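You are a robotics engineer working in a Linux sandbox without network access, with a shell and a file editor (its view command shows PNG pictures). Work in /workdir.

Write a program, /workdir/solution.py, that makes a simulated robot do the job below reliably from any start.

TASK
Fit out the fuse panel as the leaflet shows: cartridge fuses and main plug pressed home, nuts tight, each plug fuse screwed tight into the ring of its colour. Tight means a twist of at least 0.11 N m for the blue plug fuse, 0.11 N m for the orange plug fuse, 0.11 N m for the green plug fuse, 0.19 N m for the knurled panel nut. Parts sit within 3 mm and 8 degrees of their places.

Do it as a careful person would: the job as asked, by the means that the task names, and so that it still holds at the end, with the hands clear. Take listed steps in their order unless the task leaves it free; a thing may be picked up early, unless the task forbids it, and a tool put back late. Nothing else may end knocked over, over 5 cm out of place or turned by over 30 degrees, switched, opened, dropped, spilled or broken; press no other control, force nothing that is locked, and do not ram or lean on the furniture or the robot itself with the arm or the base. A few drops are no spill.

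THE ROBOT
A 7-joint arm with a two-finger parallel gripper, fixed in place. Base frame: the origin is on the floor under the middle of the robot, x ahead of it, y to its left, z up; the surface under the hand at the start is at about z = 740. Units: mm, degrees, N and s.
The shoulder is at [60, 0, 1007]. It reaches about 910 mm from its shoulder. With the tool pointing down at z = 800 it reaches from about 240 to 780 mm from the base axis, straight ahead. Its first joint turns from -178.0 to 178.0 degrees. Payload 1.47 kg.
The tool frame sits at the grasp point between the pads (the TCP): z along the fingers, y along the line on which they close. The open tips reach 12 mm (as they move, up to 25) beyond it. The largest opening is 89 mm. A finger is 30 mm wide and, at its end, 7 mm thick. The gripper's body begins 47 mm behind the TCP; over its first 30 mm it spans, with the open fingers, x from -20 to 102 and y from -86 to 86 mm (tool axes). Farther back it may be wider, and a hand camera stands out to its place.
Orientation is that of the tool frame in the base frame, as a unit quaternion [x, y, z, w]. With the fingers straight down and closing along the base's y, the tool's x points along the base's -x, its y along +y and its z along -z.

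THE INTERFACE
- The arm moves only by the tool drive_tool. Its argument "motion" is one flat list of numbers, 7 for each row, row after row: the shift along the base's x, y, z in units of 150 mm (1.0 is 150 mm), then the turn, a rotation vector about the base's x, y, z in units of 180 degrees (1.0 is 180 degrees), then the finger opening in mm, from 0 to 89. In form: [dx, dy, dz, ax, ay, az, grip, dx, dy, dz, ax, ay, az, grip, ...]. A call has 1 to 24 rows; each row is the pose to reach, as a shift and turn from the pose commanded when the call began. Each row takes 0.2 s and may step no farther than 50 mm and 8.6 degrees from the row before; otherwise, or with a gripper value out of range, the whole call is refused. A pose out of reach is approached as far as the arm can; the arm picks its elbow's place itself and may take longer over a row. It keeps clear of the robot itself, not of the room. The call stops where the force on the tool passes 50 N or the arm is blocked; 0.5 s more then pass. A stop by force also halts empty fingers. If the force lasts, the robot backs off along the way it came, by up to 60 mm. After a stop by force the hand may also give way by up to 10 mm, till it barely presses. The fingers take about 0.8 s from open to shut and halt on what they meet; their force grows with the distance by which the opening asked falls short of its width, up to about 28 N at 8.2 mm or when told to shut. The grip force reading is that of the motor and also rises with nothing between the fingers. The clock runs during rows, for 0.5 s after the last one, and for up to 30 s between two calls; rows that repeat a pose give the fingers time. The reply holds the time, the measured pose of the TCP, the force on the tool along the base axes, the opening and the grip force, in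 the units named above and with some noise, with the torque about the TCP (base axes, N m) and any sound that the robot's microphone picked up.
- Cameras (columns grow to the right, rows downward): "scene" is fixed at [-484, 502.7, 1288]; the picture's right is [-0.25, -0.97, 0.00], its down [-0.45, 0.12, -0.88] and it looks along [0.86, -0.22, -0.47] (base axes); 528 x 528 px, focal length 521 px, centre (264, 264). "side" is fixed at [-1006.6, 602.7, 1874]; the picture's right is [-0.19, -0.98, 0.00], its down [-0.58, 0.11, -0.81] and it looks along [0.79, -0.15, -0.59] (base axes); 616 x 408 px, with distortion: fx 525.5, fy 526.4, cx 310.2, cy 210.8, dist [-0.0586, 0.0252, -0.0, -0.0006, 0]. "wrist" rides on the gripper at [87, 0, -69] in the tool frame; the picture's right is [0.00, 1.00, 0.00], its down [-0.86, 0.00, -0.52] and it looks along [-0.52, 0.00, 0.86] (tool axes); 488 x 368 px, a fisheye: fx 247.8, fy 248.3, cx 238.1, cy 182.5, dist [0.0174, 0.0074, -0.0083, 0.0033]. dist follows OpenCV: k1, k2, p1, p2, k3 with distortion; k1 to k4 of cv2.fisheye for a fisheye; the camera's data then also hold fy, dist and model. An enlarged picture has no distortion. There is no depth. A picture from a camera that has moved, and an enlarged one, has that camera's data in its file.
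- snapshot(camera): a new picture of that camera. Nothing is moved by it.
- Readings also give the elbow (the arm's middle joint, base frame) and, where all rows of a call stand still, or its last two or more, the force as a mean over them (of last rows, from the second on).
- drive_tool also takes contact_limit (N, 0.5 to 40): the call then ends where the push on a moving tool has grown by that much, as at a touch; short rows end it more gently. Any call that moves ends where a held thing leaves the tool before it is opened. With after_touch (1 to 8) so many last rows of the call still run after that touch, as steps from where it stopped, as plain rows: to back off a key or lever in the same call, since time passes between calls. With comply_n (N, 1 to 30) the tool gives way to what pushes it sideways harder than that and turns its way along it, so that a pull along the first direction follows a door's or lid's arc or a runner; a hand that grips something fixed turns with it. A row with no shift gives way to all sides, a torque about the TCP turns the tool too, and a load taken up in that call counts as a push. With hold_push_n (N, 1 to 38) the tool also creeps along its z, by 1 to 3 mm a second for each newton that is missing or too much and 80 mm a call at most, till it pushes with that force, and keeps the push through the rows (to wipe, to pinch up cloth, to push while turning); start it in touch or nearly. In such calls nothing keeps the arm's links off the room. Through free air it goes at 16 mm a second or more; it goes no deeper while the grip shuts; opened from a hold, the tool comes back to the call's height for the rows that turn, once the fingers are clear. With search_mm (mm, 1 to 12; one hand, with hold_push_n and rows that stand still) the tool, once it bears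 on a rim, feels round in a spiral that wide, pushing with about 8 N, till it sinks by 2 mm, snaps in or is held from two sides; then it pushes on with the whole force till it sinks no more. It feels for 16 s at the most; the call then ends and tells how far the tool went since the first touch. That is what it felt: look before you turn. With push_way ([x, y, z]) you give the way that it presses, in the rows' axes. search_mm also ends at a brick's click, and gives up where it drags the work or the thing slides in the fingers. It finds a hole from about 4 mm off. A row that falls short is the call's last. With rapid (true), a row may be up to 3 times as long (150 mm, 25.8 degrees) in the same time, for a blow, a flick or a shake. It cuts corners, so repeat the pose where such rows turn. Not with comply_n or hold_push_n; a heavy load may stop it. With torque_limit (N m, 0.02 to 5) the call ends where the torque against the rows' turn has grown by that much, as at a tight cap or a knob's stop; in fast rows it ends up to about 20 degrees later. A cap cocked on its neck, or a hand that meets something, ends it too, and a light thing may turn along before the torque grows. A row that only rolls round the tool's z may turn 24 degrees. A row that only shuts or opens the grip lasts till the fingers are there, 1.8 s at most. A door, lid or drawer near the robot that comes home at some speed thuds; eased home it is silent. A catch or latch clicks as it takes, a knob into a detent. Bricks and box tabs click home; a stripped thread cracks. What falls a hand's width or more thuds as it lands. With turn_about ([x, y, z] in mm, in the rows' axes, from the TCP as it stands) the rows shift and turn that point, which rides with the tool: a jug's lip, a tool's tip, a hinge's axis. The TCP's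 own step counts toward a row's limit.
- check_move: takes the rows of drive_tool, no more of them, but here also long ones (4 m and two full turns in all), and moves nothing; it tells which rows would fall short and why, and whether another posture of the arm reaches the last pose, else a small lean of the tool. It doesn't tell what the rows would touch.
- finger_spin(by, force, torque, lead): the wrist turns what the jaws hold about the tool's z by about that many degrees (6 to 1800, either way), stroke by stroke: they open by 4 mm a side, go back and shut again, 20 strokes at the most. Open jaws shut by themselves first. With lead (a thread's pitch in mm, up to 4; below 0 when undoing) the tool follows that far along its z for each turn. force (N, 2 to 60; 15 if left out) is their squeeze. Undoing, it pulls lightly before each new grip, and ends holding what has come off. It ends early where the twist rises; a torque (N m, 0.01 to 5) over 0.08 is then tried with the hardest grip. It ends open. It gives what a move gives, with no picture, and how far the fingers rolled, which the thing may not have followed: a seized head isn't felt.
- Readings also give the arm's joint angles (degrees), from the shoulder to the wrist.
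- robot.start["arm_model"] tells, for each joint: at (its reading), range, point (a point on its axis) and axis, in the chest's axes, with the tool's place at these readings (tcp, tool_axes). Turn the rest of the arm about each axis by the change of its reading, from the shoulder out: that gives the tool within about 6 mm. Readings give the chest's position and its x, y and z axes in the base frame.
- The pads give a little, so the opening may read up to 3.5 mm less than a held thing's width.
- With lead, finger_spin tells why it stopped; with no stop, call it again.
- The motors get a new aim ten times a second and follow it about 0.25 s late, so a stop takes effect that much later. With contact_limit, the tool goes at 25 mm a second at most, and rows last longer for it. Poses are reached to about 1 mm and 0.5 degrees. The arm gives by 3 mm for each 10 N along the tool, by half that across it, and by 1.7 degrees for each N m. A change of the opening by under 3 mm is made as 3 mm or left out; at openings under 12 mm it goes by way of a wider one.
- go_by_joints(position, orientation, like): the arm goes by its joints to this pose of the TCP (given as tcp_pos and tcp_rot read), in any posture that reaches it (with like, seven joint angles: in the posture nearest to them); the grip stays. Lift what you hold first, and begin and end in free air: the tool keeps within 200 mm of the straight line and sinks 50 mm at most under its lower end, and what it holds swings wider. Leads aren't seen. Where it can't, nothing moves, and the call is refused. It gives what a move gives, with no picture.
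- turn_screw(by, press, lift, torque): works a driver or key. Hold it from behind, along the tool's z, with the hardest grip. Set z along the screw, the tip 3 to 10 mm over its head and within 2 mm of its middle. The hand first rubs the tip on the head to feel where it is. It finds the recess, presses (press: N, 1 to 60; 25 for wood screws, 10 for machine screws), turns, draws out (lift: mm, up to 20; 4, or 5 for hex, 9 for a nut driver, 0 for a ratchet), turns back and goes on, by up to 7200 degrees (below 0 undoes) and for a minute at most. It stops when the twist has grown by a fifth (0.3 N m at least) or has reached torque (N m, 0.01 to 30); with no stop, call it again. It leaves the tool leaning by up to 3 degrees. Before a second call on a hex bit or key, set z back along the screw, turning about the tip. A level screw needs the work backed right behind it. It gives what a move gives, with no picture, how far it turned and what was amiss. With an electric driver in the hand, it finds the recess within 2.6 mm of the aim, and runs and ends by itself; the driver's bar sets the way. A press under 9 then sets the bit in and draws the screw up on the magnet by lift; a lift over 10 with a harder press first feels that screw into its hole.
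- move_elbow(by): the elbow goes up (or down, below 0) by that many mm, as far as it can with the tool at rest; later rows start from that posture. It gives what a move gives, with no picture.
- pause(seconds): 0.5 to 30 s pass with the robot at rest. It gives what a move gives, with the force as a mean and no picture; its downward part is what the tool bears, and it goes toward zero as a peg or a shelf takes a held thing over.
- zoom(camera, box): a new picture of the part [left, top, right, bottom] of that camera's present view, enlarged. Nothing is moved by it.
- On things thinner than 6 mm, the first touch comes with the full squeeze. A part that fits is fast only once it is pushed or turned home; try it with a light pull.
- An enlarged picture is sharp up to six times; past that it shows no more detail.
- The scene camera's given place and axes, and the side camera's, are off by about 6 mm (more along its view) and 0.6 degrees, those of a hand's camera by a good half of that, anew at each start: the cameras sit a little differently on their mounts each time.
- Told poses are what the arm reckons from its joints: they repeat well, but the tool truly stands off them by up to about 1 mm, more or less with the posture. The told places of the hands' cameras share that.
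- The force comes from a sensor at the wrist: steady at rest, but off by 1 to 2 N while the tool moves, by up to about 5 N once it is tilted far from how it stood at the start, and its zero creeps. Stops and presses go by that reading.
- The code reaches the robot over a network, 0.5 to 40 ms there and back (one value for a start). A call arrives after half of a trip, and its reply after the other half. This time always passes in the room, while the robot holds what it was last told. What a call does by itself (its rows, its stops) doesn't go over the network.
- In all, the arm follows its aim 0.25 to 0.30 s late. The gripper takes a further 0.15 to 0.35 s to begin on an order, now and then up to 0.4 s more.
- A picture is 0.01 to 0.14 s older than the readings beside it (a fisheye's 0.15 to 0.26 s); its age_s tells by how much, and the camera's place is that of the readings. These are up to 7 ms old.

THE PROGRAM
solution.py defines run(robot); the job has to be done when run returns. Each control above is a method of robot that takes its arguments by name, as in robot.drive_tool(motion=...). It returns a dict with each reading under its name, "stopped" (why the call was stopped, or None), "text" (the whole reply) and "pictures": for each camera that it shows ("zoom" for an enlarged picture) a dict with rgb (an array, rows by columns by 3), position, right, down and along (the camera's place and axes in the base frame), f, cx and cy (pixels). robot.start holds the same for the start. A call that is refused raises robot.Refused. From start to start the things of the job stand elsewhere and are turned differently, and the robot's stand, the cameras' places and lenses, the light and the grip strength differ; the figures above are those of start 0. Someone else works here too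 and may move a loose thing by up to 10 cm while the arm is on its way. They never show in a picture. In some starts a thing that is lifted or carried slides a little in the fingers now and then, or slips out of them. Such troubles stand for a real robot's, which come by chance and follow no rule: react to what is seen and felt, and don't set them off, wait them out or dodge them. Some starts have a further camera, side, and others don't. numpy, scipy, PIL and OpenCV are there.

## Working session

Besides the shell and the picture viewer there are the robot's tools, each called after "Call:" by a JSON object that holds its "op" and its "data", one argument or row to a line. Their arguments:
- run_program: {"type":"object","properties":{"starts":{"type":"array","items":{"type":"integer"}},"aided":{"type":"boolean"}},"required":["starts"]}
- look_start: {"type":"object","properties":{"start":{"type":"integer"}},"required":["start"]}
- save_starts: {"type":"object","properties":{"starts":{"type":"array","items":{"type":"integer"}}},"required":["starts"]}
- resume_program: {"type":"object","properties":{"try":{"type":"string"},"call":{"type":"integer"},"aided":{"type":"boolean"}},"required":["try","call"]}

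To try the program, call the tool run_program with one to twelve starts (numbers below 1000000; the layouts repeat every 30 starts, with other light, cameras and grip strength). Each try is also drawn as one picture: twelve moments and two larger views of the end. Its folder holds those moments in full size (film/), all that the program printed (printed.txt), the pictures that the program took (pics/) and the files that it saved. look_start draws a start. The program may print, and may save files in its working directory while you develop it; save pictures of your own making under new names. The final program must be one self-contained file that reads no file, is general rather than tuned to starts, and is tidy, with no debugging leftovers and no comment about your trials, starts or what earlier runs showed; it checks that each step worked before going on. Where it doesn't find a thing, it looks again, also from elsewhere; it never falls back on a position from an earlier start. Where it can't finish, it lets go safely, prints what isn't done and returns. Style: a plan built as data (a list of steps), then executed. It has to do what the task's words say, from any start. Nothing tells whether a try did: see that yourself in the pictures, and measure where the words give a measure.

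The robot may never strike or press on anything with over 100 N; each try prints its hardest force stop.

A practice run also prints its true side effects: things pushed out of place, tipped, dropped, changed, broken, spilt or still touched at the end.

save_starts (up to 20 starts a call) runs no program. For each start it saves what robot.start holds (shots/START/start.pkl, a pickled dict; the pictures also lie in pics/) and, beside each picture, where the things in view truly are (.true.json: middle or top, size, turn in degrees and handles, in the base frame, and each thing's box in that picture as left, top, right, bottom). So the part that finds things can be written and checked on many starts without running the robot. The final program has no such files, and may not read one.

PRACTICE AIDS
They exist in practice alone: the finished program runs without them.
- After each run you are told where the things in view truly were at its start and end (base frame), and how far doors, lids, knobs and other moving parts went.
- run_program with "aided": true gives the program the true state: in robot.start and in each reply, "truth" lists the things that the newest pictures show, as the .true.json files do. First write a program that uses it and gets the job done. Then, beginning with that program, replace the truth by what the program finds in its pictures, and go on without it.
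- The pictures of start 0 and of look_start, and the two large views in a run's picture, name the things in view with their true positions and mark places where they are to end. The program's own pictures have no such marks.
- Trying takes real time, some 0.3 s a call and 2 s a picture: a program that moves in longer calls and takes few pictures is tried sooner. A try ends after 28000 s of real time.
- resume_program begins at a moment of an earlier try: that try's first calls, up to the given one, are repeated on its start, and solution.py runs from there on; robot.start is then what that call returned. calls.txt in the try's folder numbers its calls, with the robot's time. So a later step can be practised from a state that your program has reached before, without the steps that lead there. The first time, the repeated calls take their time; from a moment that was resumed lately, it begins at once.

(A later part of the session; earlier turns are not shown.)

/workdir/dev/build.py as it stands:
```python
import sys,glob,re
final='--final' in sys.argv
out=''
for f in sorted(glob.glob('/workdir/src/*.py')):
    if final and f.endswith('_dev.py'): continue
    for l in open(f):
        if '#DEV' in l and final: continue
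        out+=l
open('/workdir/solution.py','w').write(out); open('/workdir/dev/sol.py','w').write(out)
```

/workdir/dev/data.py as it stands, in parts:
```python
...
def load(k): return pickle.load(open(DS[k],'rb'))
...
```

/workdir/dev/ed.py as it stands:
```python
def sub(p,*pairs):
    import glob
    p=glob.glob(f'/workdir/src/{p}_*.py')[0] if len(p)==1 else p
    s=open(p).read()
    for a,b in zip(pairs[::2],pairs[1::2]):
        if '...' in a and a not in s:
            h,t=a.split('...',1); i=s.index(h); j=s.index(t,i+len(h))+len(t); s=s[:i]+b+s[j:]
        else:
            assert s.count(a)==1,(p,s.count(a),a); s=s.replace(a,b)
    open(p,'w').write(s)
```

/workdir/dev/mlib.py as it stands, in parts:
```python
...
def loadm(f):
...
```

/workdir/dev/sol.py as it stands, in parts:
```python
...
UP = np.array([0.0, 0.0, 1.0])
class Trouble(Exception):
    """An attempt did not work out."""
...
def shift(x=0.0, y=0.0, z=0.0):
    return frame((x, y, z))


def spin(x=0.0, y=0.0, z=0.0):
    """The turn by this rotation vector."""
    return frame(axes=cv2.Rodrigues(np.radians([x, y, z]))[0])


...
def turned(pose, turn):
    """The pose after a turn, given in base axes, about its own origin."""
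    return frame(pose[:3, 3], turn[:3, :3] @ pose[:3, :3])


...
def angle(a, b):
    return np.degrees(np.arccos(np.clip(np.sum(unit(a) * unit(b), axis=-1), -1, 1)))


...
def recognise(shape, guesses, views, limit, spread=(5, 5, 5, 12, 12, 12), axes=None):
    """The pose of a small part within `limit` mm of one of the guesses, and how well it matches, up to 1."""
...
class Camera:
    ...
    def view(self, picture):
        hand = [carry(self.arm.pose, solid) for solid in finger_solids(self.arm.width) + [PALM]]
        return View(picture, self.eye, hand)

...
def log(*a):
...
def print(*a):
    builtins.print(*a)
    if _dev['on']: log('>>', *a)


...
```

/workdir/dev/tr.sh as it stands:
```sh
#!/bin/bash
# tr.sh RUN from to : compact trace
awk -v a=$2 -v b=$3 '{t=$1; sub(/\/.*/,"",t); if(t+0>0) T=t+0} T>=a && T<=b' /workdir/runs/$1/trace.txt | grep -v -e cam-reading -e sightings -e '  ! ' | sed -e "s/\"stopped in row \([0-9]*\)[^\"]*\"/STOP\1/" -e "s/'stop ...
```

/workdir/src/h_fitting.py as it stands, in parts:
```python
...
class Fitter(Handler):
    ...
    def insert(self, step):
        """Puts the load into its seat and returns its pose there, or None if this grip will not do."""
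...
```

View /workdir/pics/t.png

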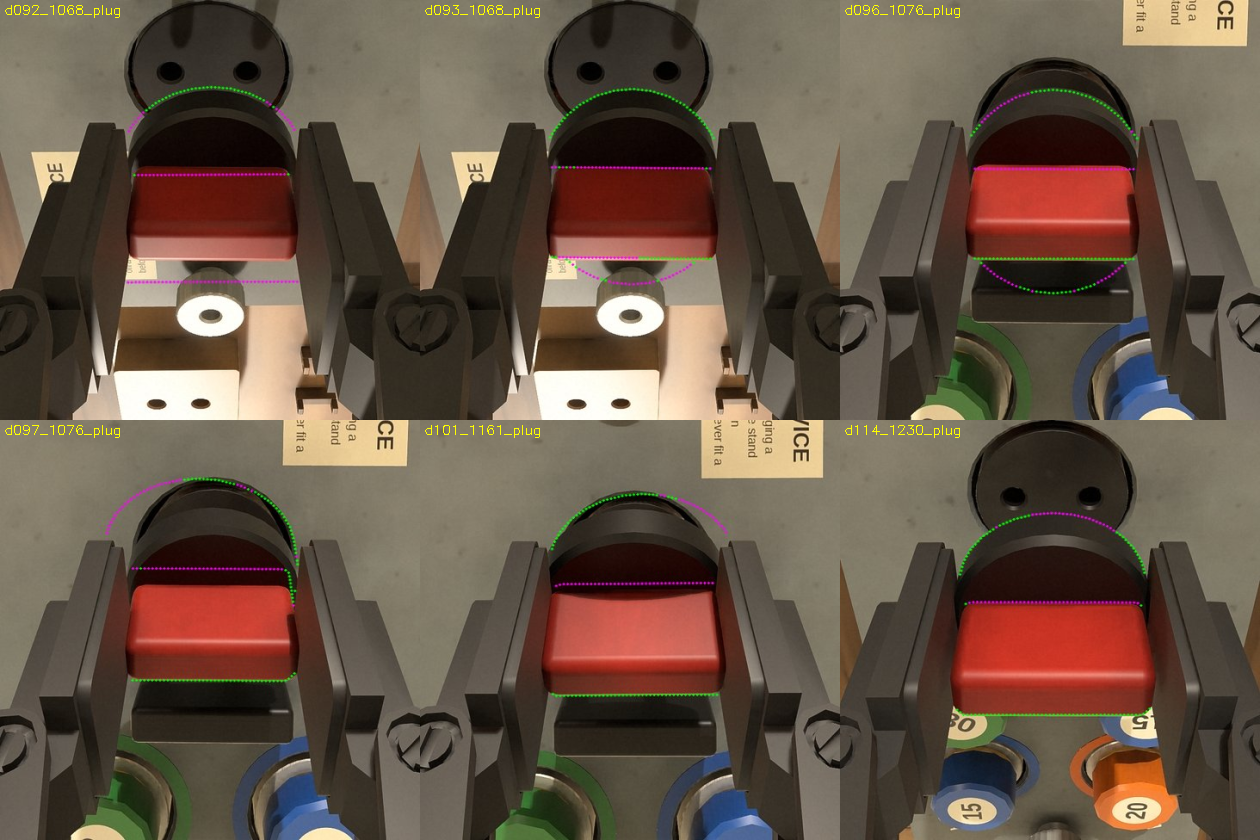

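```bash
cd /workdir; cat > dev/ih.py <<'EOF'
import re,glob,sys
import numpy as np
for run in sys.argv[1:]:
    for f in sorted(glob.glob(f'runs/{run}_start*/log.txt')):
        for l in open(f):
            if 'in hand' in l:
                m=re.search(r'err \[([^\]]*)\]',l)
                e=np.array(m.group(1).split(),float) if m else np.zeros(3)
                d=re.search(r'\[([^\]]*)\] held',l)
                d=np.array(d.group(1).split(),float)
                if np.linalg.norm(e)>3.5 or np.linalg.norm(d[:3])>3 or abs(d[4])>6:
                    print(f.split('/')[1], ' '.join(l.split())[:200])
EOF
python3 dev/ih.py 013 014 020 027; cat src/c_vision.py | sed -n 150,300p
```

```text
013_start0 544/780 in hand blue plug fuse 0.49 [ 3.11 -0.03 -4.53 -0.31 -4.28 0.08] held [ 6.59 0.05 26.46] at [32.5 29.1 81.5] tilt 4.3 err [-3.4 0.2 3.7] t0
013_start7 799/1042 in hand green plug fuse 0.48 [-4.08 0.43 2.63 -1.13 -1.11 0.96] held [ 3.36 0.76 31.24] at [ 39.9 -30.3 79. ] tilt 2.3 err [ 3.8 -1.6 0.9] t4
013_start7 862/1128 in hand green plug fuse 0.49 [-0.77 0.07 0.6 0.22 -0.56 -0.15] held [ 2.47 0.77 31.87] at [ 34.2 -32.8 77.4] tilt 0.7 err [ 4.9 -3.1 0.2] t5
013_start7 862/1129 in hand green plug fuse 0.60 [ 7.96 -1.82 -8.37 -0.06 5.82 -0.18] held [12.65 -1.06 22.45] at [ 20.4 -34.7 78.4] tilt 6.0 err [-6.2 5.4 1.2] t5
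013_start7 865/1134 in hand green plug fuse 0.52 [-0.95 3.04 -0.29 0.13 -2.33 -0.04] held [11.51 1.96 22.67] at [ 33.4 -29.4 78.5] tilt 2.5 err [-7.3 4.1 1.4] t1
013_start7 865/1135 in hand green plug fuse 0.47 [-8.45 2.01 6.92 0.33 -5.54 -0.11] held [ 3.72 0.9 30.56] at [ 43.5 -24.7 78.5] tilt 5.7 err [3.2 0.3 1.3] t1
014_start11 760/1003 in hand blue plug fuse 0.90 [ 0.39 -0.11 3.05 -0.24 -0.14 0.04] held [ 1.98 -0.06 33.52] at [34.8 31.5 75. ] tilt 0.3 err [1. 0.1 2.1] t0
014_start12 85/106 in hand cartridge fuse 1.00 [ 0.96 0.12 3.27 0. 0.13 -0.08] held [ 1.31 0.12 25.49] at [-97.1 26.7 53. ] tilt 89.9 err [-0.4 1. 0.7] t8
014_start12 85/107 in hand cartridge fuse 1.00 [ 0.86 0.13 3.39 0. 0.04 -0.09] held [ 1.21 0.13 25.61] at [-97. 26.7 52.9] tilt 89.8 err [-0.3 1. 0.6] t8
014_start12 284/344 in hand nut 0.83 [ 1.14 -0.04 3.5 -0.22 -0.18 -0.02] held [ 0.69 0.5 23.72] at [-137.1 -1. 73.8] tilt 0.3 err [-0.2 0. 0.5] t0
014_start12 284/345 in hand nut 0.83 [ 0.94 -0.04 3.72 -0.27 -0.31 -0.02] held [ 0.49 0.51 23.94] at [-137. -0.9 73.6] tilt 0.4 err [0. 0.1 0.3] t0
014_start2 1155/1368 in hand main plug 0.69 [-3.96 0.26 2.23 -1.55 -1.43 -1.6 ] held [-3.35 0.22 19.54] at [-47.6 0.5 79.1] tilt 2.8 err [-1.3 2.3 -5.6] t0
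014_start2 1155/1369 in hand main plug 0.68 [-4.33 0.26 2.6 -2.2 -1.04 -2.34] held [-3.73 0.21 19.9 ] at [-47.8 0.6 78.6] tilt 3.4 err [-1.4 2.5 -6.1] t0
014_start4 291/308 in hand nut 0.84 [-0.6 0.33 1.36 2.76 6.45 0. ] held [ 0.29 0.23 22.23] at [-137. -0.4 76.2] tilt 7.2 err [ 0.2 -0.4 -0.7] t8
020_start48 193/262 in hand cover 0.92 [-0.4 0.55 3.83 -0.15 -0.37 -0.22] held [ 0.78 4.08 33.15] at [ 0.8 -1.3 65.7] tilt 0.7 err [-0. 0.1 -1.4] t0
020_start48 193/262 in hand cover 0.92 [-0.41 0.56 3.84 -0.15 -0.37 -0.22] held [ 0.77 4.09 33.16] at [ 0.8 -1.3 65.7] tilt 0.7 err [-0. 0.1 -1.4] t0
020_start48 706/1177 in hand orange plug fuse 0.72 [ 0.82 0.27 3.52 -0.22 -0.01 0.04] held [ 2.96 0.33 34.93] at [89.6 32.5 73.8] tilt 0.3 err [-0.4 1. 0.4] t0
020_start48 706/1178 in hand orange plug fuse 0.72 [ 0.84 0.27 3.5 -0.22 0.01 0.04] held [ 2.98 0.32 34.91] at [89.6 32.4 73.8] tilt 0.3 err [-0.5 1. 0.4] t0
020_start49 228/323 in hand nut 0.22 [ 8.21 -5.33 6.79 0.21 -3.83 0.01] held [ 7.83 -5.35 29.47] at [-136. -9.5 70.7] tilt 3.8 err [-6.3 -7.6 -6.4] t0
020_start49 228/324 in hand nut 0.32 [ 7.97 -3.9 8.29 4.59 30.51 -0.04] held [10.28 -4.26 30.35] at [-138.2 -11.1 69.8] tilt 30.9 err [-9. -7.2 -7.3] t0
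027_start66 1068/1481 in hand main plug 0.32 0.28 [-0.49 0.06 0.73 -0.21 -6.46 -0.03] held [-0.86 0.06 18.98] at [-45.5 -0.5 81.8] tilt 6.7 err [ 7.3 -5.8 14.7] t0
027_start66 1068/1481 in hand main plug 0.42 0.28 [ -0.68 -0.03 0.46 -0.69 -25.94 0.69] held [-1.12 -0.03 18.56] at [-45.7 -0.4 82.2] tilt 26.2 err [ 7.2 -5.6 15.1] t0
027_start66 1076/1500 in hand main plug 0.45 0.48 [ 1.59 -0.17 -1.64 0.12 -3.32 -0.5 ] held [ 0.44 -0.2 16.86] at [-45.5 0.2 84.5] tilt 3.1 err [-0.9 2.6 20.4] t26
027_start66 1076/1500 in hand main plug 0.53 0.48 [ 6.44 -3.14 3.19 0.25 31.74 -0.3 ] held [ 5.79 -3.17 22.26] at [-52.6 -2.9 82. ] tilt 32.0 err [-8.1 5.5 17.9] t26
027_start66 1161/1674 in hand main plug 0.28 0.23 [ 3.43 -0.44 1.47 0.11 -1.58 -0.31] held [ 3.92 -0.66 18.32] at [-50.3 -0.1 83. ] tilt 1.6 err [-2.4 2.3 9.9] t38
027_start66 1161/1674 in hand main plug 0.47 0.23 [ 4.32 2.1 2.25 0.69 30.71 -0.41] held [ 4.12 1.89 19.01] at [-50.8 2.4 82.5] tilt 30.7 err [-0.9 4.5 9.4] t38
027_start66 1166/1684 in hand main plug 0.70 0.35 [-3.86 -1.7 4.19 0.04 8.44 -0.11] held [ 0.36 0.19 22.59] at [ 9.6 -150. 41.5] tilt 46.1 err [-1. 0.9 4.5] t45
027_start66 1166/1684 in hand main plug 0.70 0.35 [-5.72 -1.75 6.27 0.24 8.84 0.17] held [-1.5 0.15 24.64] at [ 9.8 -149.9 38.8] tilt 46.5 err [-0.8 0.8 1.7] t45
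027_start67 519/727 in hand nut 0.57 0.44 [-0.22 -5.76 0.45 0.16 5.44 -0.15] held [ 1.9 -5.78 23.34] at [140.3 -5.1 76.4] tilt 5.7 err [-3.1 -4.7 0.3] t1
027_start68 924/1249 in hand main plug 0.75 0.60 [ 2.01 -0.29 3.33 -0.03 0.27 -0.1 ] held [ 2.37 -0.29 34.15] at [-45.4 2.1 79.7] tilt 0.2 err [1.9 1.9 3.9] t1
027_start68 924/1249 in hand main plug 0.76 0.60 [ 1.75 -0.3 3.65 0.03 0.36 -0.17] held [ 2.14 -0.3 34.47] at [-45.4 1.8 79.4] tilt 0.3 err [1.7 1.8 3.5] t1
027_start71 224/276 in hand nut 0.58 0.58 [ 1.7 0.59 -2.75 -0.97 -3.34 -0.01] held [ 1.5 0.67 20.08] at [-137.7 -0.8 79. ] tilt 3.5 err [-1.4 0.8 2.7] t2
027_start72 280/335 in hand nut 0.36 0.59 [ 2.02 -0.58 -2.66 -5.17 -2.5 0.02] held [ 2.04 -0.08 20.83] at [-137.6 -1.7 80.8] tilt 5.7 err [-2.5 -1. 3.1] t1
        contrasts = []
        for name, radius in marks:
            outer = int((1.4 * radius + 10) / self.step)
            xs, ys = np.meshgrid(*[np.arange(-outer, outer + 1) * self.step] * 2)
            distance = np.hypot(xs, ys)
            ring = (distance > 1.4 * radius + 2) & (distance <= outer * self.step)
            around = np.max([self.mean(name, ring & (side >= 0), 0.05) for side in (xs, -xs, ys, -ys)], axis=0)
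            contrasts.append(self.mean(name, distance <= radius) - around)
        contrast = np.exp(np.mean(np.log(np.clip(contrasts, 0.005, 1)), axis=0))
        peaks = (contrast == cv2.dilate(contrast, np.ones((int(44 / self.step),) * 2, np.uint8))) & (contrast > 0.07)
        return list(zip(contrast[peaks], self.points[peaks]))


def best_match(charts, shape, headings):
    """The best score of a shape in charts of one plane, and its pose there."""
    found = []
    for heading in headings:
        score = np.mean([chart.scores(shape, heading) for chart in charts], axis=0)
        at = np.unravel_index(np.argmax(score), score.shape)
        found.append((score[at], frame(charts[0].points[at], charts[0].plane[:3, :3]) @ spin(z=heading)))
    return max(found, key=lambda entry: entry[0])


def pieces_of(shape, name):
    return np.array([False] + [look == name for look, _ in shape])


def paint(outlines, size):
    """A picture of piece numbers, from 1 on, with later pieces over earlier ones."""
    labels = np.zeros(size, np.uint8)
    for number, outline in enumerate(outlines, 1):
        hull = cv2.convexHull(np.round(np.clip(outline, -2e4, 2e4) * 16).astype(np.int32))
        cv2.fillConvexPoly(labels, hull, number, shift=4)
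    return labels


def stencils(shape, labels, border):
    """For each look, +1 where the shape shows it and less than 0 in a border round the shape."""
    square = np.ones((2 * border + 1,) * 2, np.uint8)
    around = (cv2.dilate(labels, square) > 0) & (labels == 0)
    rim = cv2.dilate(around.astype(np.uint8), np.ones((5, 5), np.uint8)) > 0
    for name in {look for look, _ in shape if look}:
        own = pieces_of(shape, name)[labels]
        beside = cv2.dilate((own & rim).astype(np.uint8), square) > 0
        yield name, own.astype(np.float32) - 0.5 * (around & beside).astype(np.float32)


def ordered(shape, pose, view, stacked):
    """The pieces of a stack along its own z, far ones first."""
    if not stacked:
        return shape
    level = carry(inverse(pose), view.pose[:3, 3])[2]
    return sorted(shape, key=lambda piece: -abs(level - piece[1][:, 2].mean()) - (piece[0] != 'dark') * 3)


def sample(image, pixels):
    return map_coordinates(image, [pixels[..., 1], pixels[..., 0]], order=1)


def outline_points(view, shape, pose):
    """Points along the visible outline of each piece, with their outward normals in the picture."""
    outlines = [view.project(carry(pose, points)) for _, points in shape]
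    labels, seen = paint(outlines, view.size), view.seen()
    for number, ((look, points), outline) in enumerate(zip(shape, outlines), 1):
        if look is None:
            continue
        hull = cv2.convexHull(outline.astype(np.float32), returnPoints=False)[:, 0]
        loop = np.r_[hull, hull[0]]
        run = np.r_[0, np.cumsum(np.linalg.norm(np.diff(outline[loop], axis=0), axis=1))]
        steps = np.linspace(0, run[-1], int(np.clip(run[-1] / 4, 12, 150)), endpoint=False)
        model, ahead = (np.stack([np.interp(steps + d, run, points[loop, k]) for k in range(3)], 1)
                        for d in (0.1, 0.2))
        pixels = view.project(carry(pose, model))
        normals = unit(view.project(carry(pose, ahead)) - pixels)[:, ::-1] * (1, -1)
        inside = np.all((pixels > 5) & (pixels < np.array(view.size[::-1]) - 6), axis=1)
        model, pixels, normals = model[inside], pixels[inside], normals[inside]
        inner, outer = (labels[tuple(np.round(pixels + d * normals).astype(int).T[::-1])] for d in (-1.5, 2.5))
        alike = pieces_of(shape, look) & (look not in SHADES)
        keep = (inner == number) & (outer < number) & ~alike[outer] & (sample(seen, pixels) > 0.99)
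        if keep.any():
            yield look, model[keep], pixels[keep], normals[keep]


def edge_marks(view, shape, pose, reach):
    """Pairs the shape's outline with the picture's edges that lie within `reach` mm of it."""
    span = max(1.5, reach * view.pixels_per_mm(pose[:3, 3]))
    offsets = np.arange(-np.ceil(span) - 3, np.ceil(span) + 3.1, 0.5)
    rows = [np.zeros((0, 8))]
    for look, model, pixels, normals in outline_points(view, shape, pose):
        line = pixels[:, None] + normals[:, None] * offsets[:, None]
        colour = np.sqrt(np.stack([sample(view.smooth[..., k], line) for k in range(3)], -1) + 6)
        drop = (colour[:, 4:-6] - colour[:, 6:-4])
        if look in SHADES:
            strength = SHADES[look] * drop.sum(2) / np.sqrt(3)
        else:
            member = sample(view.look(look), line)
            gate = np.maximum(ramp(member[:, :-10] - member[:, 10:], 0.1, 0.5), FAINT.get(look, 0))
            strength = np.linalg.norm(drop, axis=2) * gate
        peak = np.argmax(strength[:, 1:-1], axis=1) + 1
        before, top, after = (strength[np.arange(len(peak)), peak + k] for k in (-1, 0, 1))
        offset = offsets[5 + peak] + 0.25 * (before - after) / np.minimum(before - 2 * top + after, -1e-6)
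        weight = ramp(top, 0.12, 0.4) * (top >= np.maximum(before, after))
        offset = np.where(weight > 0, offset, 0)
        rows.append(np.c_[model, pixels + normals * offset[:, None], normals, weight])
    return np.vstack(rows)


def misses(view, pose, marks):
    return np.sum((view.project(carry(pose, marks[:, :3])) - marks[:, 3:5]) * marks[:, 5:7], axis=1)


def adjust(shape, place, views, spread, reaches, stacked=False):
    """Finds the values x, each within about its spread, for which place(x) fits the views' edges."""
    x, spread = np.zeros(len(spread)), np.array(spread, float)
    for reach in reaches:
        pose = place(x)
        marks = [edge_marks(view, ordered(shape, pose, view, stacked), pose, reach) for view in views]
        trust = np.concatenate([m[:, 7] for m in marks])
        slack = np.concatenate([np.full(len(m), max(0.5, reach * view.pixels_per_mm(pose[:3, 3]) / 3))
                                for view, m in zip(views, marks)])

        def errors(values):
            trial = place(values)
            return np.concatenate([misses(view, trial, m) for view, m in zip(views, marks)]) / slack

        slope = np.stack([errors(x + 0.01 * step) for step in np.eye(len(x))], 1)
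        error = errors(x)
        slope = (slope - error[:, None]) / 0.01
        change = np.zeros(len(x))
        for _ in range(4):
            weight = trust / (1 + (error + slope @ change) ** 2) / 4
            normal = slope.T @ (slope * weight[:, None]) + np.diag(spread ** -2)
            change = -np.linalg.solve(normal, slope.T @ (weight * error) + x / spread ** 2)
        x = x + change
    hits = (trust > 0.2) & (np.abs(error + slope @ change) < 2)
    return place(x), hits.mean() if len(hits) >= 20 else 0.0


def refine(shape, pose, views, spread, reaches=(2.5, 2, 1.2, 0.7, 0.5), stacked=False, axes=None):
    """The pose that best fits the edges, and the share of the outline that lies on an edge.

    The spread is that of a shift and a turn in `axes` (the base's if left out). In a single view a small
    part may also seem 2 % larger or smaller than it is, so that its size says little of its distance.
    """
    pivot = frame(pose[:3, 3], None if axes is None else axes[:3, :3])

    def place(x):
        return pivot @ nudge(x[:6]) @ inverse(pivot) @ pose @ frame(axes=np.eye(3) * (1 + x[6] / 100))

    found, fit = adjust(shape, place, views, (*spread, 2 if stacked and len(views) == 1 else 0.001), reaches, stacked)
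    return frame(found[:3, 3], unit(found[:3, :3])), fit
```

```bash
cd /workdir; bash dev/tr.sh 027_start66 1044 1069 200; sed -n 300,388p src/c_vision.py; cat src/z_dev.py | sed -n 1,120p
```

```text
1044/1458 examine main plug 0.76 at [91.6 -128.6 18.2] tilt 37.3 err [-0.4 0.7 0.2] t37
1044/1458 grip cost 50.84 onward 0.00 width 42.60 gap 16 pitch 0.00 posture [492.99 -116.32 37.25 31.54]
 1045.9 1 p [512.6 136.5 855.7] lag [-0.32 -0.26 0.33] F [0.2 0.1 0.6] Mz 0.01 w 58.9 q [50 11 -35 125 9 46 -50] 
 1046.8 0 elbow p [512.6 136.5 855.7] lag [0. 0. 0.] F [0.2 0.1 0.5] Mz 0.0 w 58.9 q [50 11 -35 125 9 46 -50] ['out of reach approached as far as the arm can: row 1']
 1050.4 15 p [537.4 92.9 817.1] lag [0.09 0.56 -0.17] F [0.5 0.6 -0.2] Mz 0.07 w 58.9 q [14 36 -18 96 34 82 -154] 
1050/1464 hover 0.72 [0.39 -0.32 -0.07]
 1052.5 3 {c: 5} p [523.7 108. 790.] lag [0.57 -0.14 0.23] F [0.7 0.6 -0.1] Mz 0.1 w 58.9 q [15 36 -16 100 35 78 -154] 
 1054.1 5 {c: 4} p [517.9 113.3 778.3] lag [0.33 0.34 0.45] F [0.6 0.5 0.2] Mz 0.08 w 58.9 q [15 37 -16 101 36 76 -155] 
 1055.7 5 {c: 4} p [515.1 117.3 773.7] lag [-0.14 -0.17 -0.25] F [0.6 0.6 -0.2] Mz 0.09 w 58.9 q [15 37 -16 102 36 75 -155] 
 1057.4 1 p [515.1 117.1 773.8] lag [-0.14 0.03 -0.35] F [0.6 0.9 -0.2] Mz 0.1 w 42.9 q [15 37 -16 102 36 75 -155] 
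 1059.4 3 {c: 9} p [514.4 116.9 809.6] lag [0.56 0.23 -0.15] F [0.5 0.5 -0.4] Mz 0.06 w 38.1 q [15 33 -16 102 35 78 -152] 
 1064.9 24 p [503.8 274. 859.2] lag [0.16 0.5 -0.25] F [0.4 0.4 0.5] Mz 0.0 w 38.1 q [62 23 -37 110 24 56 23] 
 1067.5 10 p [501.1 311.6 841.7] lag [0.24 0.37 0.01] F [0.1 0.4 0.4] Mz 0.01 w 38.1 q [73 29 -43 109 25 52 64] 
1068/1481 in hand main plug 0.32 0.28 [-0.49 0.06 0.73 -0.21 -6.46 -0.03] held [-0.86 0.06 18.98] at [-45.5 -0.5 81.8] tilt 6.7 err [7.3 -5.8 14.7] t0
1068/1481 in hand main plug 0.42 0.28 [-0.68 -0.03 0.46 -0.69 -25.94 0.69] held [-1.12 -0.03 18.56] at [-45.7 -0.4 82.2] tilt 26.2 err [7.2 -5.6 15.1] t0
1068/1483 follow panel 0.89 [0.26 0.12 -0.69 -0.07 0.08 0.02]
    return frame(found[:3, 3], unit(found[:3, :3])), fit


def calibrate(eye, shape, pose, views):
    """Corrects the hand camera's told place so that a known shape fits all views at once."""
    def place(x):
        eye.fix = nudge(x[6:])
        return pose @ nudge(x[:6])

    spread = (15, 15, 0.15, 0.05, 0.05, 5, 5, 5, 6, 0.5, 0.5, 0.5)
    return adjust(shape, place, views, spread, (9, 7, 5, 3, 2, 1.2, 0.8, 0.8))


def grain(image, faint):
    """The direction of the edge at each pixel, as the cosine and sine of twice its angle; 0 where there is none."""
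    across, down = (np.atleast_3d(cv2.Sobel(image, cv2.CV_32F, *order)) / 8 for order in ((1, 0), (0, 1)))
    total = np.sum(across ** 2 + down ** 2, axis=2) + faint ** 2
    return np.sum(across ** 2 - down ** 2, axis=2) / total, np.sum(2 * across * down, axis=2) / total


def correlate(image, stencil):
    return cv2.filter2D(image, -1, stencil.astype(np.float32), borderType=cv2.BORDER_CONSTANT)


class Patch:
    """The part of an enlarged view around one point, scaled down for matching."""

    RESOLUTION, HALF = 1.3, 70

    def __init__(self, view, point):
        self.view, self.scale = view, self.RESOLUTION / view.pixels_per_mm(point)
        self.offset = self.HALF - view.project(point) * self.scale
        self.seen, self.maps = self.lay(view.seen()), {}
        inner = cv2.erode(self.seen, np.ones((3, 3)))
        self.grain = [part * inner for part in grain(self.lay(np.sqrt(view.smooth + 6)), 0.3)]

    def lay(self, image):
        soft = cv2.GaussianBlur(image, (0, 0), 0.4 / self.scale)
        return cv2.warpAffine(soft, np.c_[np.eye(2) * self.scale, self.offset], (2 * self.HALF + 1,) * 2)

    def look(self, name):
        if name not in self.maps:
            self.maps[name] = (2 * self.lay(self.view.look(name)) - 1) * self.seen
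        return self.maps[name]

    def match(self, shape, pose, limit):
        """The shape's best match within `limit` mm: its score, the share of its colours that agree, its ray."""
        shape = ordered(shape, pose, self.view, True)
        middle = self.view.project(pose[:3, 3])
        outlines = [(self.view.project(carry(pose, points)) - middle) * self.scale for _, points in shape]
        reach = int(np.abs(np.vstack(outlines)).max() + 4)
        labels = paint([outline + reach for outline in outlines], (2 * reach + 1,) * 2)
        colours = area = 0
        for name, stencil in stencils(shape, labels, 2):
            colours = colours + correlate(self.look(name), stencil)
            area = area + correlate(self.seen, np.abs(stencil))
        drawing = np.dstack([labels == number for number in range(len(shape) + 1)]).astype(np.float32)
        lines = grain(cv2.GaussianBlur(drawing, (0, 0), 0.7), 0.3)
        score = colours + 3 * sum(correlate(seen, drawn) for seen, drawn in zip(self.grain, lines))
        rows, columns = np.indices(score.shape)
        x, y = middle * self.scale + self.offset
        score[np.hypot(columns - x, rows - y) > max(0.75, limit * self.RESOLUTION)] = -1e9
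        at = np.unravel_index(np.argmax(score), score.shape)
        return score[at], colours[at] / max(area[at], 100), self.view.ray((at[::-1] - self.offset) / self.scale)


def meet(origins, rays, guess):
    """The point nearest to these rays; the guess settles what they leave open."""
    across = [np.eye(3) - np.outer(ray, ray) for ray in rays]
    return np.linalg.solve(sum(across) + 2e-3 * np.eye(3),
                           sum(a @ origin for a, origin in zip(across, origins)) + 2e-3 * guess)


def recognise(shape, guesses, views, limit, spread=(5, 5, 5, 12, 12, 12), axes=None):
    """The pose of a small part within `limit` mm of one of the guesses, and how well it matches, up to 1."""
    point = guesses[0][:3, 3]
    patches = [Patch(view, point) for view in views]
    origins = [view.pose[:3, 3] for view in views]
    rough = []
    for guess in guesses:
        scores, _, rays = zip(*[patch.match(shape, guess, limit) for patch in patches])
        rough.append((sum(scores), frame(meet(origins, rays, point), guess[:3, :3])))
    fine = []
    for pose in guesses[:1] + [pose for _, pose in sorted(rough, key=lambda entry: -entry[0])[:4]]:
        pose, fit = refine(shape, pose, views, spread, (3, 2.5, 2, 1.2, 0.7, 0.5), True, axes)
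        scores, shares, _ = zip(*[patch.match(shape, pose, 0.8) for patch in patches])
        colours = np.mean(shares) + 1.5 * max(0, fit - 0.5)  # a good outline makes up for colours lost in glare
        fine.append((max(sum(scores) + 300, 1) * fit ** 2, pose, fit * ramp(colours, -0.05, 0.2)))
    return max(fine, key=lambda entry: entry[0])[1:]


# ---------------------------------------------------------------- development only
import builtins, pickle, time, os, json
np.set_printoptions(precision=2, suppress=True, linewidth=200)
_dev = dict(log=None, trace=None, arm=None, n=0, t0=time.time(), truth={}, on=False)


def log(*a):
    s = ' '.join(f'{v:.2f}' if isinstance(v, (float, np.floating)) else str(v) for v in a)
    if not _dev['on']:
        if _dev.get('say'): builtins.print(s)
        return
    t = _dev['arm'].reply['t']
    for f in (_dev['log'], _dev['trace']): builtins.print(f'{t:.0f}/{time.time() - _dev["t0"]:.0f}', s, file=f, flush=True)


def print(*a):
    builtins.print(*a)
    if _dev['on']: log('>>', *a)


def six(pose):
    return np.r_[pose[:3, 3], turn_between(np.eye(4), pose)]


def trace(arm, rows, last, limits):
    if not _dev['on']: return
    r = arm.reply; known = ('t', 'tcp_pos', 'tcp_rot', 'contact_force', 'moment', 'width', 'grasp_force', 'joint angles', 'elbow', 'chest position', 'chest axes', "joints allow a turn about the tool's z of")
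    extra = [l for l in r['text'].split('\n') if l.split(':')[0] not in known and not l.startswith('truth')]
    builtins.print('   ', r['t'], len(rows), limits or '', 'p', arm.pose[:3, 3], 'lag', last[:3, 3] - arm.pose[:3, 3], 'F', r['contact_force'], 'Mz', r['moment'][2], 'w', r['width'], 'q', np.round(r['joint angles']).astype(int), extra, file=_dev['trace'], flush=True)
    odd = [l for l in extra if not l.startswith(('mean force', 'stops so far')) and 'as much as was asked' not in l and limits != 'elbow']
    if odd: log('      !', odd)


def draw(tag, views, shape, pose, stacked=False):
    if not _dev['on']: return
    ims = []
    for view in views[:5]:
        z = 2 if view.fisheye else 1
        im = np.ascontiguousarray(cv2.resize(view.picture['rgb'][:, :, ::-1], None, fx=z, fy=z, interpolation=cv2.INTER_CUBIC))
        m = edge_marks(view, ordered(shape, pose, view, stacked), pose, 0.7)
        for u, w in zip((view.project(carry(pose, m[:, :3])) + .5) * z - .5, m[:, 7]): cv2.circle(im, (int(u[0] * 16), int(u[1] * 16)), 14, (0, 255, 0) if w > .2 else (255, 0, 255), -1, cv2.LINE_AA, 4)
        ims.append(im)
    h = max(i.shape[0] for i in ims); _dev['n'] += 1
    cv2.imwrite(f'd{_dev["n"]:03d}_{_dev["arm"].reply["t"]:.0f}_{tag.split()[-1]}.jpg', np.hstack([np.pad(i, ((0, h - i.shape[0]), (0, 0), (0, 0))) for i in ims]), [1, 85])


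def keep(tag, views, bench, *more):
    if not _dev['on']: return
    _dev['n'] += 1
    pickle.dump(dict(views=[(v.picture, v.cover) for v in views], fix=views[0].eye.fix, wood=views[0].eye.wood, panel=bench.panel, fitted={k: (v[0].name, v[1]) for k, v in bench.fitted.items()}, more=more), open(f'k{_dev["n"]:03d}_{tag}.pkl', 'wb'))


def keep_measure(kind, shape, guesses, views, limit, spread, axes):
    if not _dev['on']: return
    vs = [({**v.picture, 'rgb': cv2.imencode('.png', v.picture['rgb'])[1]}, v.cover) for v in views]
    pickle.dump(dict(kind=kind.name, shape=shape, guesses=guesses, views=vs, limit=limit, spread=spread, axes=axes, fix=views[0].eye.fix, wood=views[0].eye.wood, truth=_dev['truth']), open(f'm{_dev["n"] + 1:03d}.pkl', 'wb'))


def report(handler, kind, pose):
    s = f'at {carry(inverse(handler.bench.panel), pose[:3, 3]).round(1)} tilt {angle(pose[:3, 2], UP):.1f}'
    name = {'nut': 'knurled panel nut', 'cover': 'panel cover'}.get(kind.name, kind.name)
    c = carry(pose, (0, 0, 11.3)) if kind is PANEL_COVER else pose[:3, 3]
    T = [t for t in _dev['truth'] if t['name'] == name]
    if T:
        t = min(T, key=lambda t: np.linalg.norm(c - t['centre'])); s += f' err {(c - t["centre"]).round(1)} t{t.get("tilt")}'
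    return s


def prepare(fitter, steps):
    _dev.update(on=True, log=open('log.txt', 'w'), trace=open('trace.txt', 'w'), arm=fitter.arm, t0=time.time())
    call = fitter.arm.call

    def spy(control, **kw):
        r = call(control, **kw)
        if 'truth' in r and r.get('pictures'): _dev['truth'] = r['truth']
        if control in ('zoom', 'snapshot'):
            p = list(r['pictures'].values())[0]; a = fitter.arm
            builtins.print('    pic', control, 'cam-reading', np.array(p['position']) - (a.pose @ fitter.camera.mount)[:3, 3], file=_dev['trace'], flush=True)
        return r
    fitter.arm.call = spy
    drops = json.load(open('/workdir/dev/drops.json')).get(','.join(f'{v:.0f}' for v in fitter.arm.robot.start['tcp_pos']), []) if os.path.exists('/workdir/dev/drops.json') else []
    plan = json.load(open('/workdir/dev/drops.json')).get('*', {})
    rng = np.random.default_rng(int(fitter.arm.robot.start['pictures']['wrist']['rgb'].sum()) + plan.get('seed', 0))
    drops += [[title, rng.uniform(a, b)] for title, a, b in plan.get('drops', [])]
    if 'pick' in plan: drops += plan['pick'][int(os.getcwd().split('start')[-1].split('/')[0]) % len(plan['pick'])] if 'start' in os.getcwd() else plan['pick'][int(rng.integers(len(plan['pick'])))]
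    if 'only' in plan: steps = [s for s in steps if s.title in plan['only']]
    if 'attempts' in plan: fitter.ATTEMPTS = plan['attempts']
    log('drops', drops, os.getcwd())
    insert, travel, now = fitter.insert, fitter.travel, {}

    def spy_insert(step):
        now['title'] = step.title
        return insert(step)

    def spy_travel(goal, rest=1):
        title, arm = now.pop('title', None), fitter.arm
        hit = [d for d in drops if d[0] == title]
        if not hit: return travel(goal, rest)
        if len(hit[0]) > 2:
            drops.remove(hit[0]); x, y, z, yaw = hit[0][1:]; load = fitter.load
            at = fitter.bench.panel @ shift(x, y, z) @ spin(z=yaw) @ inverse(shift(*PLAN[[s.title for s in PLAN].index(title)].seat[:3, 3])) @ PLAN[[s.title for s in PLAN].index(title)].seat
            tool = load.kind.nearest(goal @ load.held, at) @ inverse(load.held)
            travel(shift(z=20) @ tool); arm.reach(tool, 3, contact_limit=3); arm.rest()
            log('TEST DROP', report(fitter, load.kind, arm.pose @ load.held))
            arm.fingers(arm.width + 6); arm.reach(shift(z=25) @ arm.pose); arm.fingers(0)
            raise Trouble('test drop')
        drops.remove(hit[0]); arm.raise_elbow(); rows = fitter.route(goal)
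        run = np.r_[0, np.cumsum([apart(a, b) for a, b in zip(rows, rows[1:])])]
        left = [np.hypot(*(r - goal)[:2, 3]) for r in rows]; hit[0][1] = min(hit[0][1], left[0] - 1)
        n = next(i for i, d in enumerate(left) if d <= hit[0][1])
        share = (left[n - 1] - hit[0][1]) / max(left[n - 1] - left[n], 1e-6) if n else 1
        part = line(rows[n - 1], rows[n], 2) if n else [rows[0]]
        arm.drive(rows[:n] + [part[min(len(part) - 1, int(share * len(part)))]] * 2)
        log('TEST DROP', report(fitter, fitter.load.kind, arm.pose @ fitter.load.held))
        arm.fingers(arm.width + 12); arm.fingers(0)
        raise Trouble('test drop')
    fitter.insert, fitter.travel = spy_insert, spy_travel
    return steps
```

```bash
cd /workdir; cat dev/mlib.py; cat dev/k11.py | head -60; ls runs/027_start66/m09* runs/027_start66/m10*
```

```text
from data import *
NAME={'nut':'knurled panel nut','cover':'panel cover'}
KINDS={k.name:k for k in S.KINDS+[S.PANEL_COVER]}
def loadm(f):
    M=pickle.load(open(f,'rb'))
    pics=[({**p,'rgb':cv2.imdecode(p['rgb'],1)},c) for p,c in M['views']]
    eye=S.Eye(pics[0][0]); eye.fix=M['fix']; eye.wood=M['wood']
    M['views']=[S.View(p,eye,c) for p,c in pics]; M['K']=KINDS[M['kind']]; M['f']=f
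    M['ctx']='hand' if M['axes'] is not None else 'hover' if M['spread'][2]==0.25 else 'inspect' if M['limit']==9 else 'examine'
    T=[t for t in M['truth'] if t['name']==NAME.get(M['kind'],M['kind'])]
    g=M['guesses'][0][:3,3]
    M['true']=min(T,key=lambda t:np.linalg.norm(g-t['centre'])) if T else None
    if M['true'] and np.linalg.norm(g-M['true']['centre'])>30: M['true']=None
    return M
def cases(kind,ctx=None,runs='*'):
    for f in sorted(glob.glob(f'/workdir/runs/{runs}/m*.pkl')):
        M=pickle.load(open(f,'rb'))
        if kind not in M['kind']: continue
        M=loadm(f)
        if ctx is None or M['ctx'] in ctx: yield M
def short(M): return M['f'].split('runs/')[1].replace('_start','_').replace('.pkl','')
from data import *
from sol import *
import sol; sol._dev['say']=True
cal=pickle.load(open('cal.pkl','rb'))
for k in range(20):
    st=pickle.load(open(f'/workdir/shots/{k}/start.pkl','rb')); t0=time.time()
    V=[(mk(st,p,Eye(p)) if c=='wrist' else View(p,Eye(p))) for c,p in st['pictures'].items()]
    a=find_cover_roughly(V[:2]); s='%d %.2f %s %.0f'%(k,a[0],a[1][:2,3],bearing(a[1][:3,0]))
    if k not in DS: print(s); continue
    D=load(k); t=th(D,'panel cover')[0]; s+=' true %s %s'%(t['centre'][:2],t['yaw'])
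    eye=Eye(D['views'][0][2]); eye.learn_wood(np.vstack([v[2]['rgb'].reshape(-1,3) for v in D['views'][:3]])); eye.fix,P=cal[k]
    V=[mk(v[1],v[2],eye) for v in D['views'] if v[0]=='survey']; B=Bench(P)
    sc,pose=best_match([B.chart(V,10)],BOARD_SIGN,range(-30,31,5)); pose,f=refine(BOARD,pose@shift(z=-10),V,LEVEL,(8,5,3,2))
    print(s,'board %.2f %.2f'%(sc,f),six(inverse(truepose(th(D,'fuse parts board')[0],740))@pose)[[0,1,5]],'%.1fs'%(time.time()-t0))
runs/027_start66/m090.pkl
runs/027_start66/m091.pkl
runs/027_start66/m092.pkl
runs/027_start66/m093.pkl
runs/027_start66/m096.pkl
runs/027_start66/m097.pkl
runs/027_start66/m100.pkl
runs/027_start66/m101.pkl
runs/027_start66/m104.pkl
runs/027_start66/m105.pkl
runs/027_start66/m109.pkl
```

```bash
cd /workdir; python3 dev/build.py; cd dev; cat > h15.py <<'EOF'
from mlib import *
from sol import *
for n in (92,96,100,104):
    M=loadm(f'/workdir/runs/027_start66/m{n:03d}.pkl'); K=M['K']; exp=M['guesses'][0]; view=M['views'][0]
    T=[t for t in M['truth'] if t['name']=='main plug'][0]
    # tool axes from camera
    cam=view.told; 
    along=cam[:3,2]
    for s in (0,8,16,24):
        g=shift(*along*s)@exp; t0=time.time()
        ax=M['axes'][:3,1]
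        gs=[turned(g,spin(*ax*p)) for p in sorted(range(-40,41,10),key=abs)]
        pose,q=recognise(K.shape,gs,[view],10+s/2,(2,1,5,3,15,4),M['axes'])
        print(n,s,'q %.2f'%q,'err',pose[:3,3]-T['centre'],'tilt %.0f'%angle(pose[:3,2],UP),T.get('tilt'),'y %.1f'%((pose-exp)[:3,3]@ax),'%.1fs'%(time.time()-t0))
EOF
python3 h15.py
```

```text
92 0 q 0.44 err [ 6.93 -5.55 14.85] tilt 26 0 y 0.1 0.3s
92 8 q 0.49 err [ 3.49 -1.85  7.75] tilt 16 0 y -0.0 0.3s
92 16 q 0.55 err [ 0.3   1.29 -0.35] tilt 2 0 y 0.0 0.3s
92 24 q 0.55 err [-1.06  2.63 -2.66] tilt 3 0 y 0.0 0.3s
96 0 q 0.50 err [-8.18  5.5  17.96] tilt 32 26 y -3.2 0.3s
96 8 q 0.51 err [-7.59  5.05 15.72] tilt 32 26 y -3.1 0.3s
96 16 q 0.45 err [-3.92  5.48 -4.63] tilt 23 26 y -0.2 0.3s
96 24 q 0.43 err [-3.62  5.17 -7.04] tilt 24 26 y -0.2 0.3s
100 0 q 0.47 err [-3.84  1.38 10.16] tilt 28 38 y -2.1 0.3s
100 8 q 0.56 err [-0.11  0.71  1.52] tilt 30 38 y 0.0 0.3s
100 16 q 0.42 err [ 12.02 -11.23   3.13] tilt 42 38 y 0.3 0.3s
100 24 q 0.42 err [-0.82  1.1  -9.5 ] tilt 15 38 y -0.2 0.3s
104 0 q 0.70 err [-0.78  0.8   1.7 ] tilt 47 45 y -1.8 0.3s
104 8 q 0.70 err [-0.5   0.69 -0.51] tilt 46 45 y -1.8 0.3s
104 16 q 0.70 err [-0.34  0.64 -2.01] tilt 46 45 y -1.8 0.3s
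104 24 q 0.70 err [-0.15  0.58 -3.61] tilt 46 45 y -1.8 0.3s
```

```bash
cd /workdir; cat > /tmp/e1.py <<'EOF'
import sys
sys.path.insert(0,'/workdir/dev')
from ed import sub
sub('e', """    @property
    def stance(self):""", """    def spans(self, width):
        return self.holding and -3.5 < self.width - width < 2.5

    @property
    def stance(self):""")
sub('g', """        if not -3.5 < self.arm.width - width < 2.5:""", """        if not self.arm.spans(width):""",
"""contact_limit=9) or not arm.holding:
            raise Trouble(f'the {kind.name} did not come up')""", """contact_limit=9) or not arm.spans(width):
            raise Trouble(f'the {kind.name} did not come up well')""",
"""        kind, expected = load.kind, arm.pose @ load.held
""", """        if not arm.spans(load.width):  # it has slid so far that the fingers are on a narrower piece of it
            load.held, load.width = shift(z=12) @ load.held, arm.width
        kind, expected = load.kind, arm.pose @ load.held
""")
EOF
python3 /tmp/e1.py; bash dev/tr.sh 027_start67 55 75 200; bash dev/tr.sh 027_start70 395 412 200; ls runs/027_start67 | grep "^d0[012]" | tr '\n' ' '
```

```text
 56.4 10 p [365.5 496.7 851.8] lag [5.89 -4.12 7.83] F [0.1 0.2 0.0] Mz 0.0 w 69.9 q [44 30 17 97 -10 55 -96] 
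56/84 examine cartridge fuse 0.97 at [-248.9 -56.7 20.5] tilt 90.1 err [-0.4 0.3 0.4] t8
 60.3 15 p [383.4 503.3 848.3] lag [6.02 -4.01 7.83] F [0.1 0.2 -0.1] Mz 0.0 w 69.9 q [55 32 2 93 0 55 -23] 
60/89 examine cartridge fuse 0.80 at [-249.6 -56.7 20.5] tilt 89.9 err [-0.8 0.8 0.4] t8
60/90 grip cost 11.01 onward -5.67 width 13.70 gap 16 pitch 90.00 posture [511.92 -78.93 0.05 0.05]
 62.6 1 p [383.4 503.3 848.5] lag [6.02 -4.01 7.63] F [0.2 0.2 -0.1] Mz 0.0 w 29.9 q [55 32 2 93 0 55 -24] 
 65.4 11 p [381.2 491.8 831.2] lag [5.91 -3.98 7.62] F [0.2 0.2 -0.1] Mz 0.0 w 29.9 q [48 32 10 97 -7 53 -75] 
65/95 hover 0.99 [0.28 -0.26 0.01]
 67.4 3 {c: 5} p [383.7 488.9 800.1] lag [5.71 -3.36 7.73] F [0.1 0.0 0.0] Mz 0.0 w 29.9 q [48 34 10 99 -8 48 -74] 
 68.9 5 {c: 4} p [383.9 489.3 784.6] lag [5.52 -3.77 8.23] F [0.1 0.0 0.0] Mz 0.0 w 29.9 q [48 36 10 99 -8 46 -74] 
 70.5 5 {c: 4} p [383.9 489.7 778.2] lag [5.52 -4.18 7.63] F [0.0 0.2 0.0] Mz 0.0 w 29.9 q [48 37 10 99 -8 46 -74] 
70/99 >> cartridge fuse 1: the fingers met something
70/99 ===== cartridge fuse 1 1
 71.5 2 p [383.6 489.7 778.2] lag [5.82 -4.18 7.63] F [0.0 0.1 -0.1] Mz 0.0 w 29.9 q [48 37 10 99 -8 46 -74] 
 73.5 2 {c: 12} p [379.7 491.7 816.4] lag [6.19 -3.98 7.8] F [0.1 0.1 -0.4] Mz -0.01 w 29.9 q [48 33 11 98 -7 51 -74] 
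 396.3 9 p [147.3 553.3 828.2] lag [-0.53 0.22 -0.29] F [0.7 0.0 -0.1] Mz 0.05 w 69.8 q [70 19 6 132 -34 -1 -31] 
396/577 examine nut 0.92 at [-385.5 -41.6 8.] tilt 0.5 err [0.1 0.6 1.3] t0
396/578 grip cost -13.45 onward -13.82 width 23.70 gap 16 pitch 0.00 posture [526.46 -54.47 0.45 0.4]
 399.1 1 p [147.3 553.4 828.2] lag [-0.53 0.12 -0.29] F [0.6 -0.2 -0.3] Mz 0.05 w 39.7 q [70 19 6 132 -34 0 -31] 
 401.3 8 p [162. 592.7 825.9] lag [-0.4 0.3 -0.67] F [0.5 -0.4 0.1] Mz 0.01 w 39.7 q [62 36 23 93 -17 54 -44] 
401/583 hover 0.91 [-0.34 -0.13 -0.01]
 403.5 3 {c: 5} p [161.5 593.1 792.1] lag [-0.44 -0.1 -0.54] F [0.4 -0.3 -0.3] Mz 0.01 w 39.7 q [63 39 22 94 -18 50 -43] 
 405.1 5 {c: 4} p [162. 592.1 776.5] lag [-0.89 0.43 0.19] F [0.7 0.2 0.1] Mz 0.0 w 39.7 q [63 41 21 94 -19 48 -43] 
 406.7 5 {c: 4} p [160.7 592.5 770.5] lag [0.01 0.52 -0.09] F [0.6 0.2 0.2] Mz 0.0 w 39.7 q [63 42 21 94 -19 48 -42] 
 408.1 1 p [160.7 592.4 770.4] lag [0.01 0.62 0.01] F [0.7 0.1 0.1] Mz 0.01 w 0.0 q [63 42 21 94 -19 48 -42] 
408/587 >> nut 2: the fingers did not close on the part
408/587 ===== nut 2 1
 409.1 2 p [160.7 592.4 770.4] lag [0.01 0.62 0.01] F [0.5 -0.1 0.3] Mz 0.01 w 0.0 q [63 42 21 94 -19 48 -42] 
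 410.3 1 p [160.6 592.4 770.4] lag [0.11 0.62 0.01] F [0.7 -0.1 0.1] Mz 0.01 w 8.1 q [63 42 21 94 -19 48 -42] 
d001_44_panel.jpg d003_56_fuse.jpg d004_60_fuse.jpg d005_65_fuse.jpg d006_88_panel.jpg d008_103_panel.jpg d009_103_fuse.jpg d010_106_fuse.jpg d011_110_fuse.jpg d012_116_fuse.jpg d013_145_panel.jpg d015_162_panel.jpg d016_162_fuse.jpg d017_165_fuse.jpg d018_169_fuse.jpg d019_173_fuse.jpg d020_185_fuse.jpg d021_185_panel.jpg d023_214_panel.jpg d024_214_fuse.jpg d025_217_fuse.jpg d026_220_fuse.jpg d027_230_fuse.jpg d028_247_fuse.jpg d029_247_panel.jpg 
```

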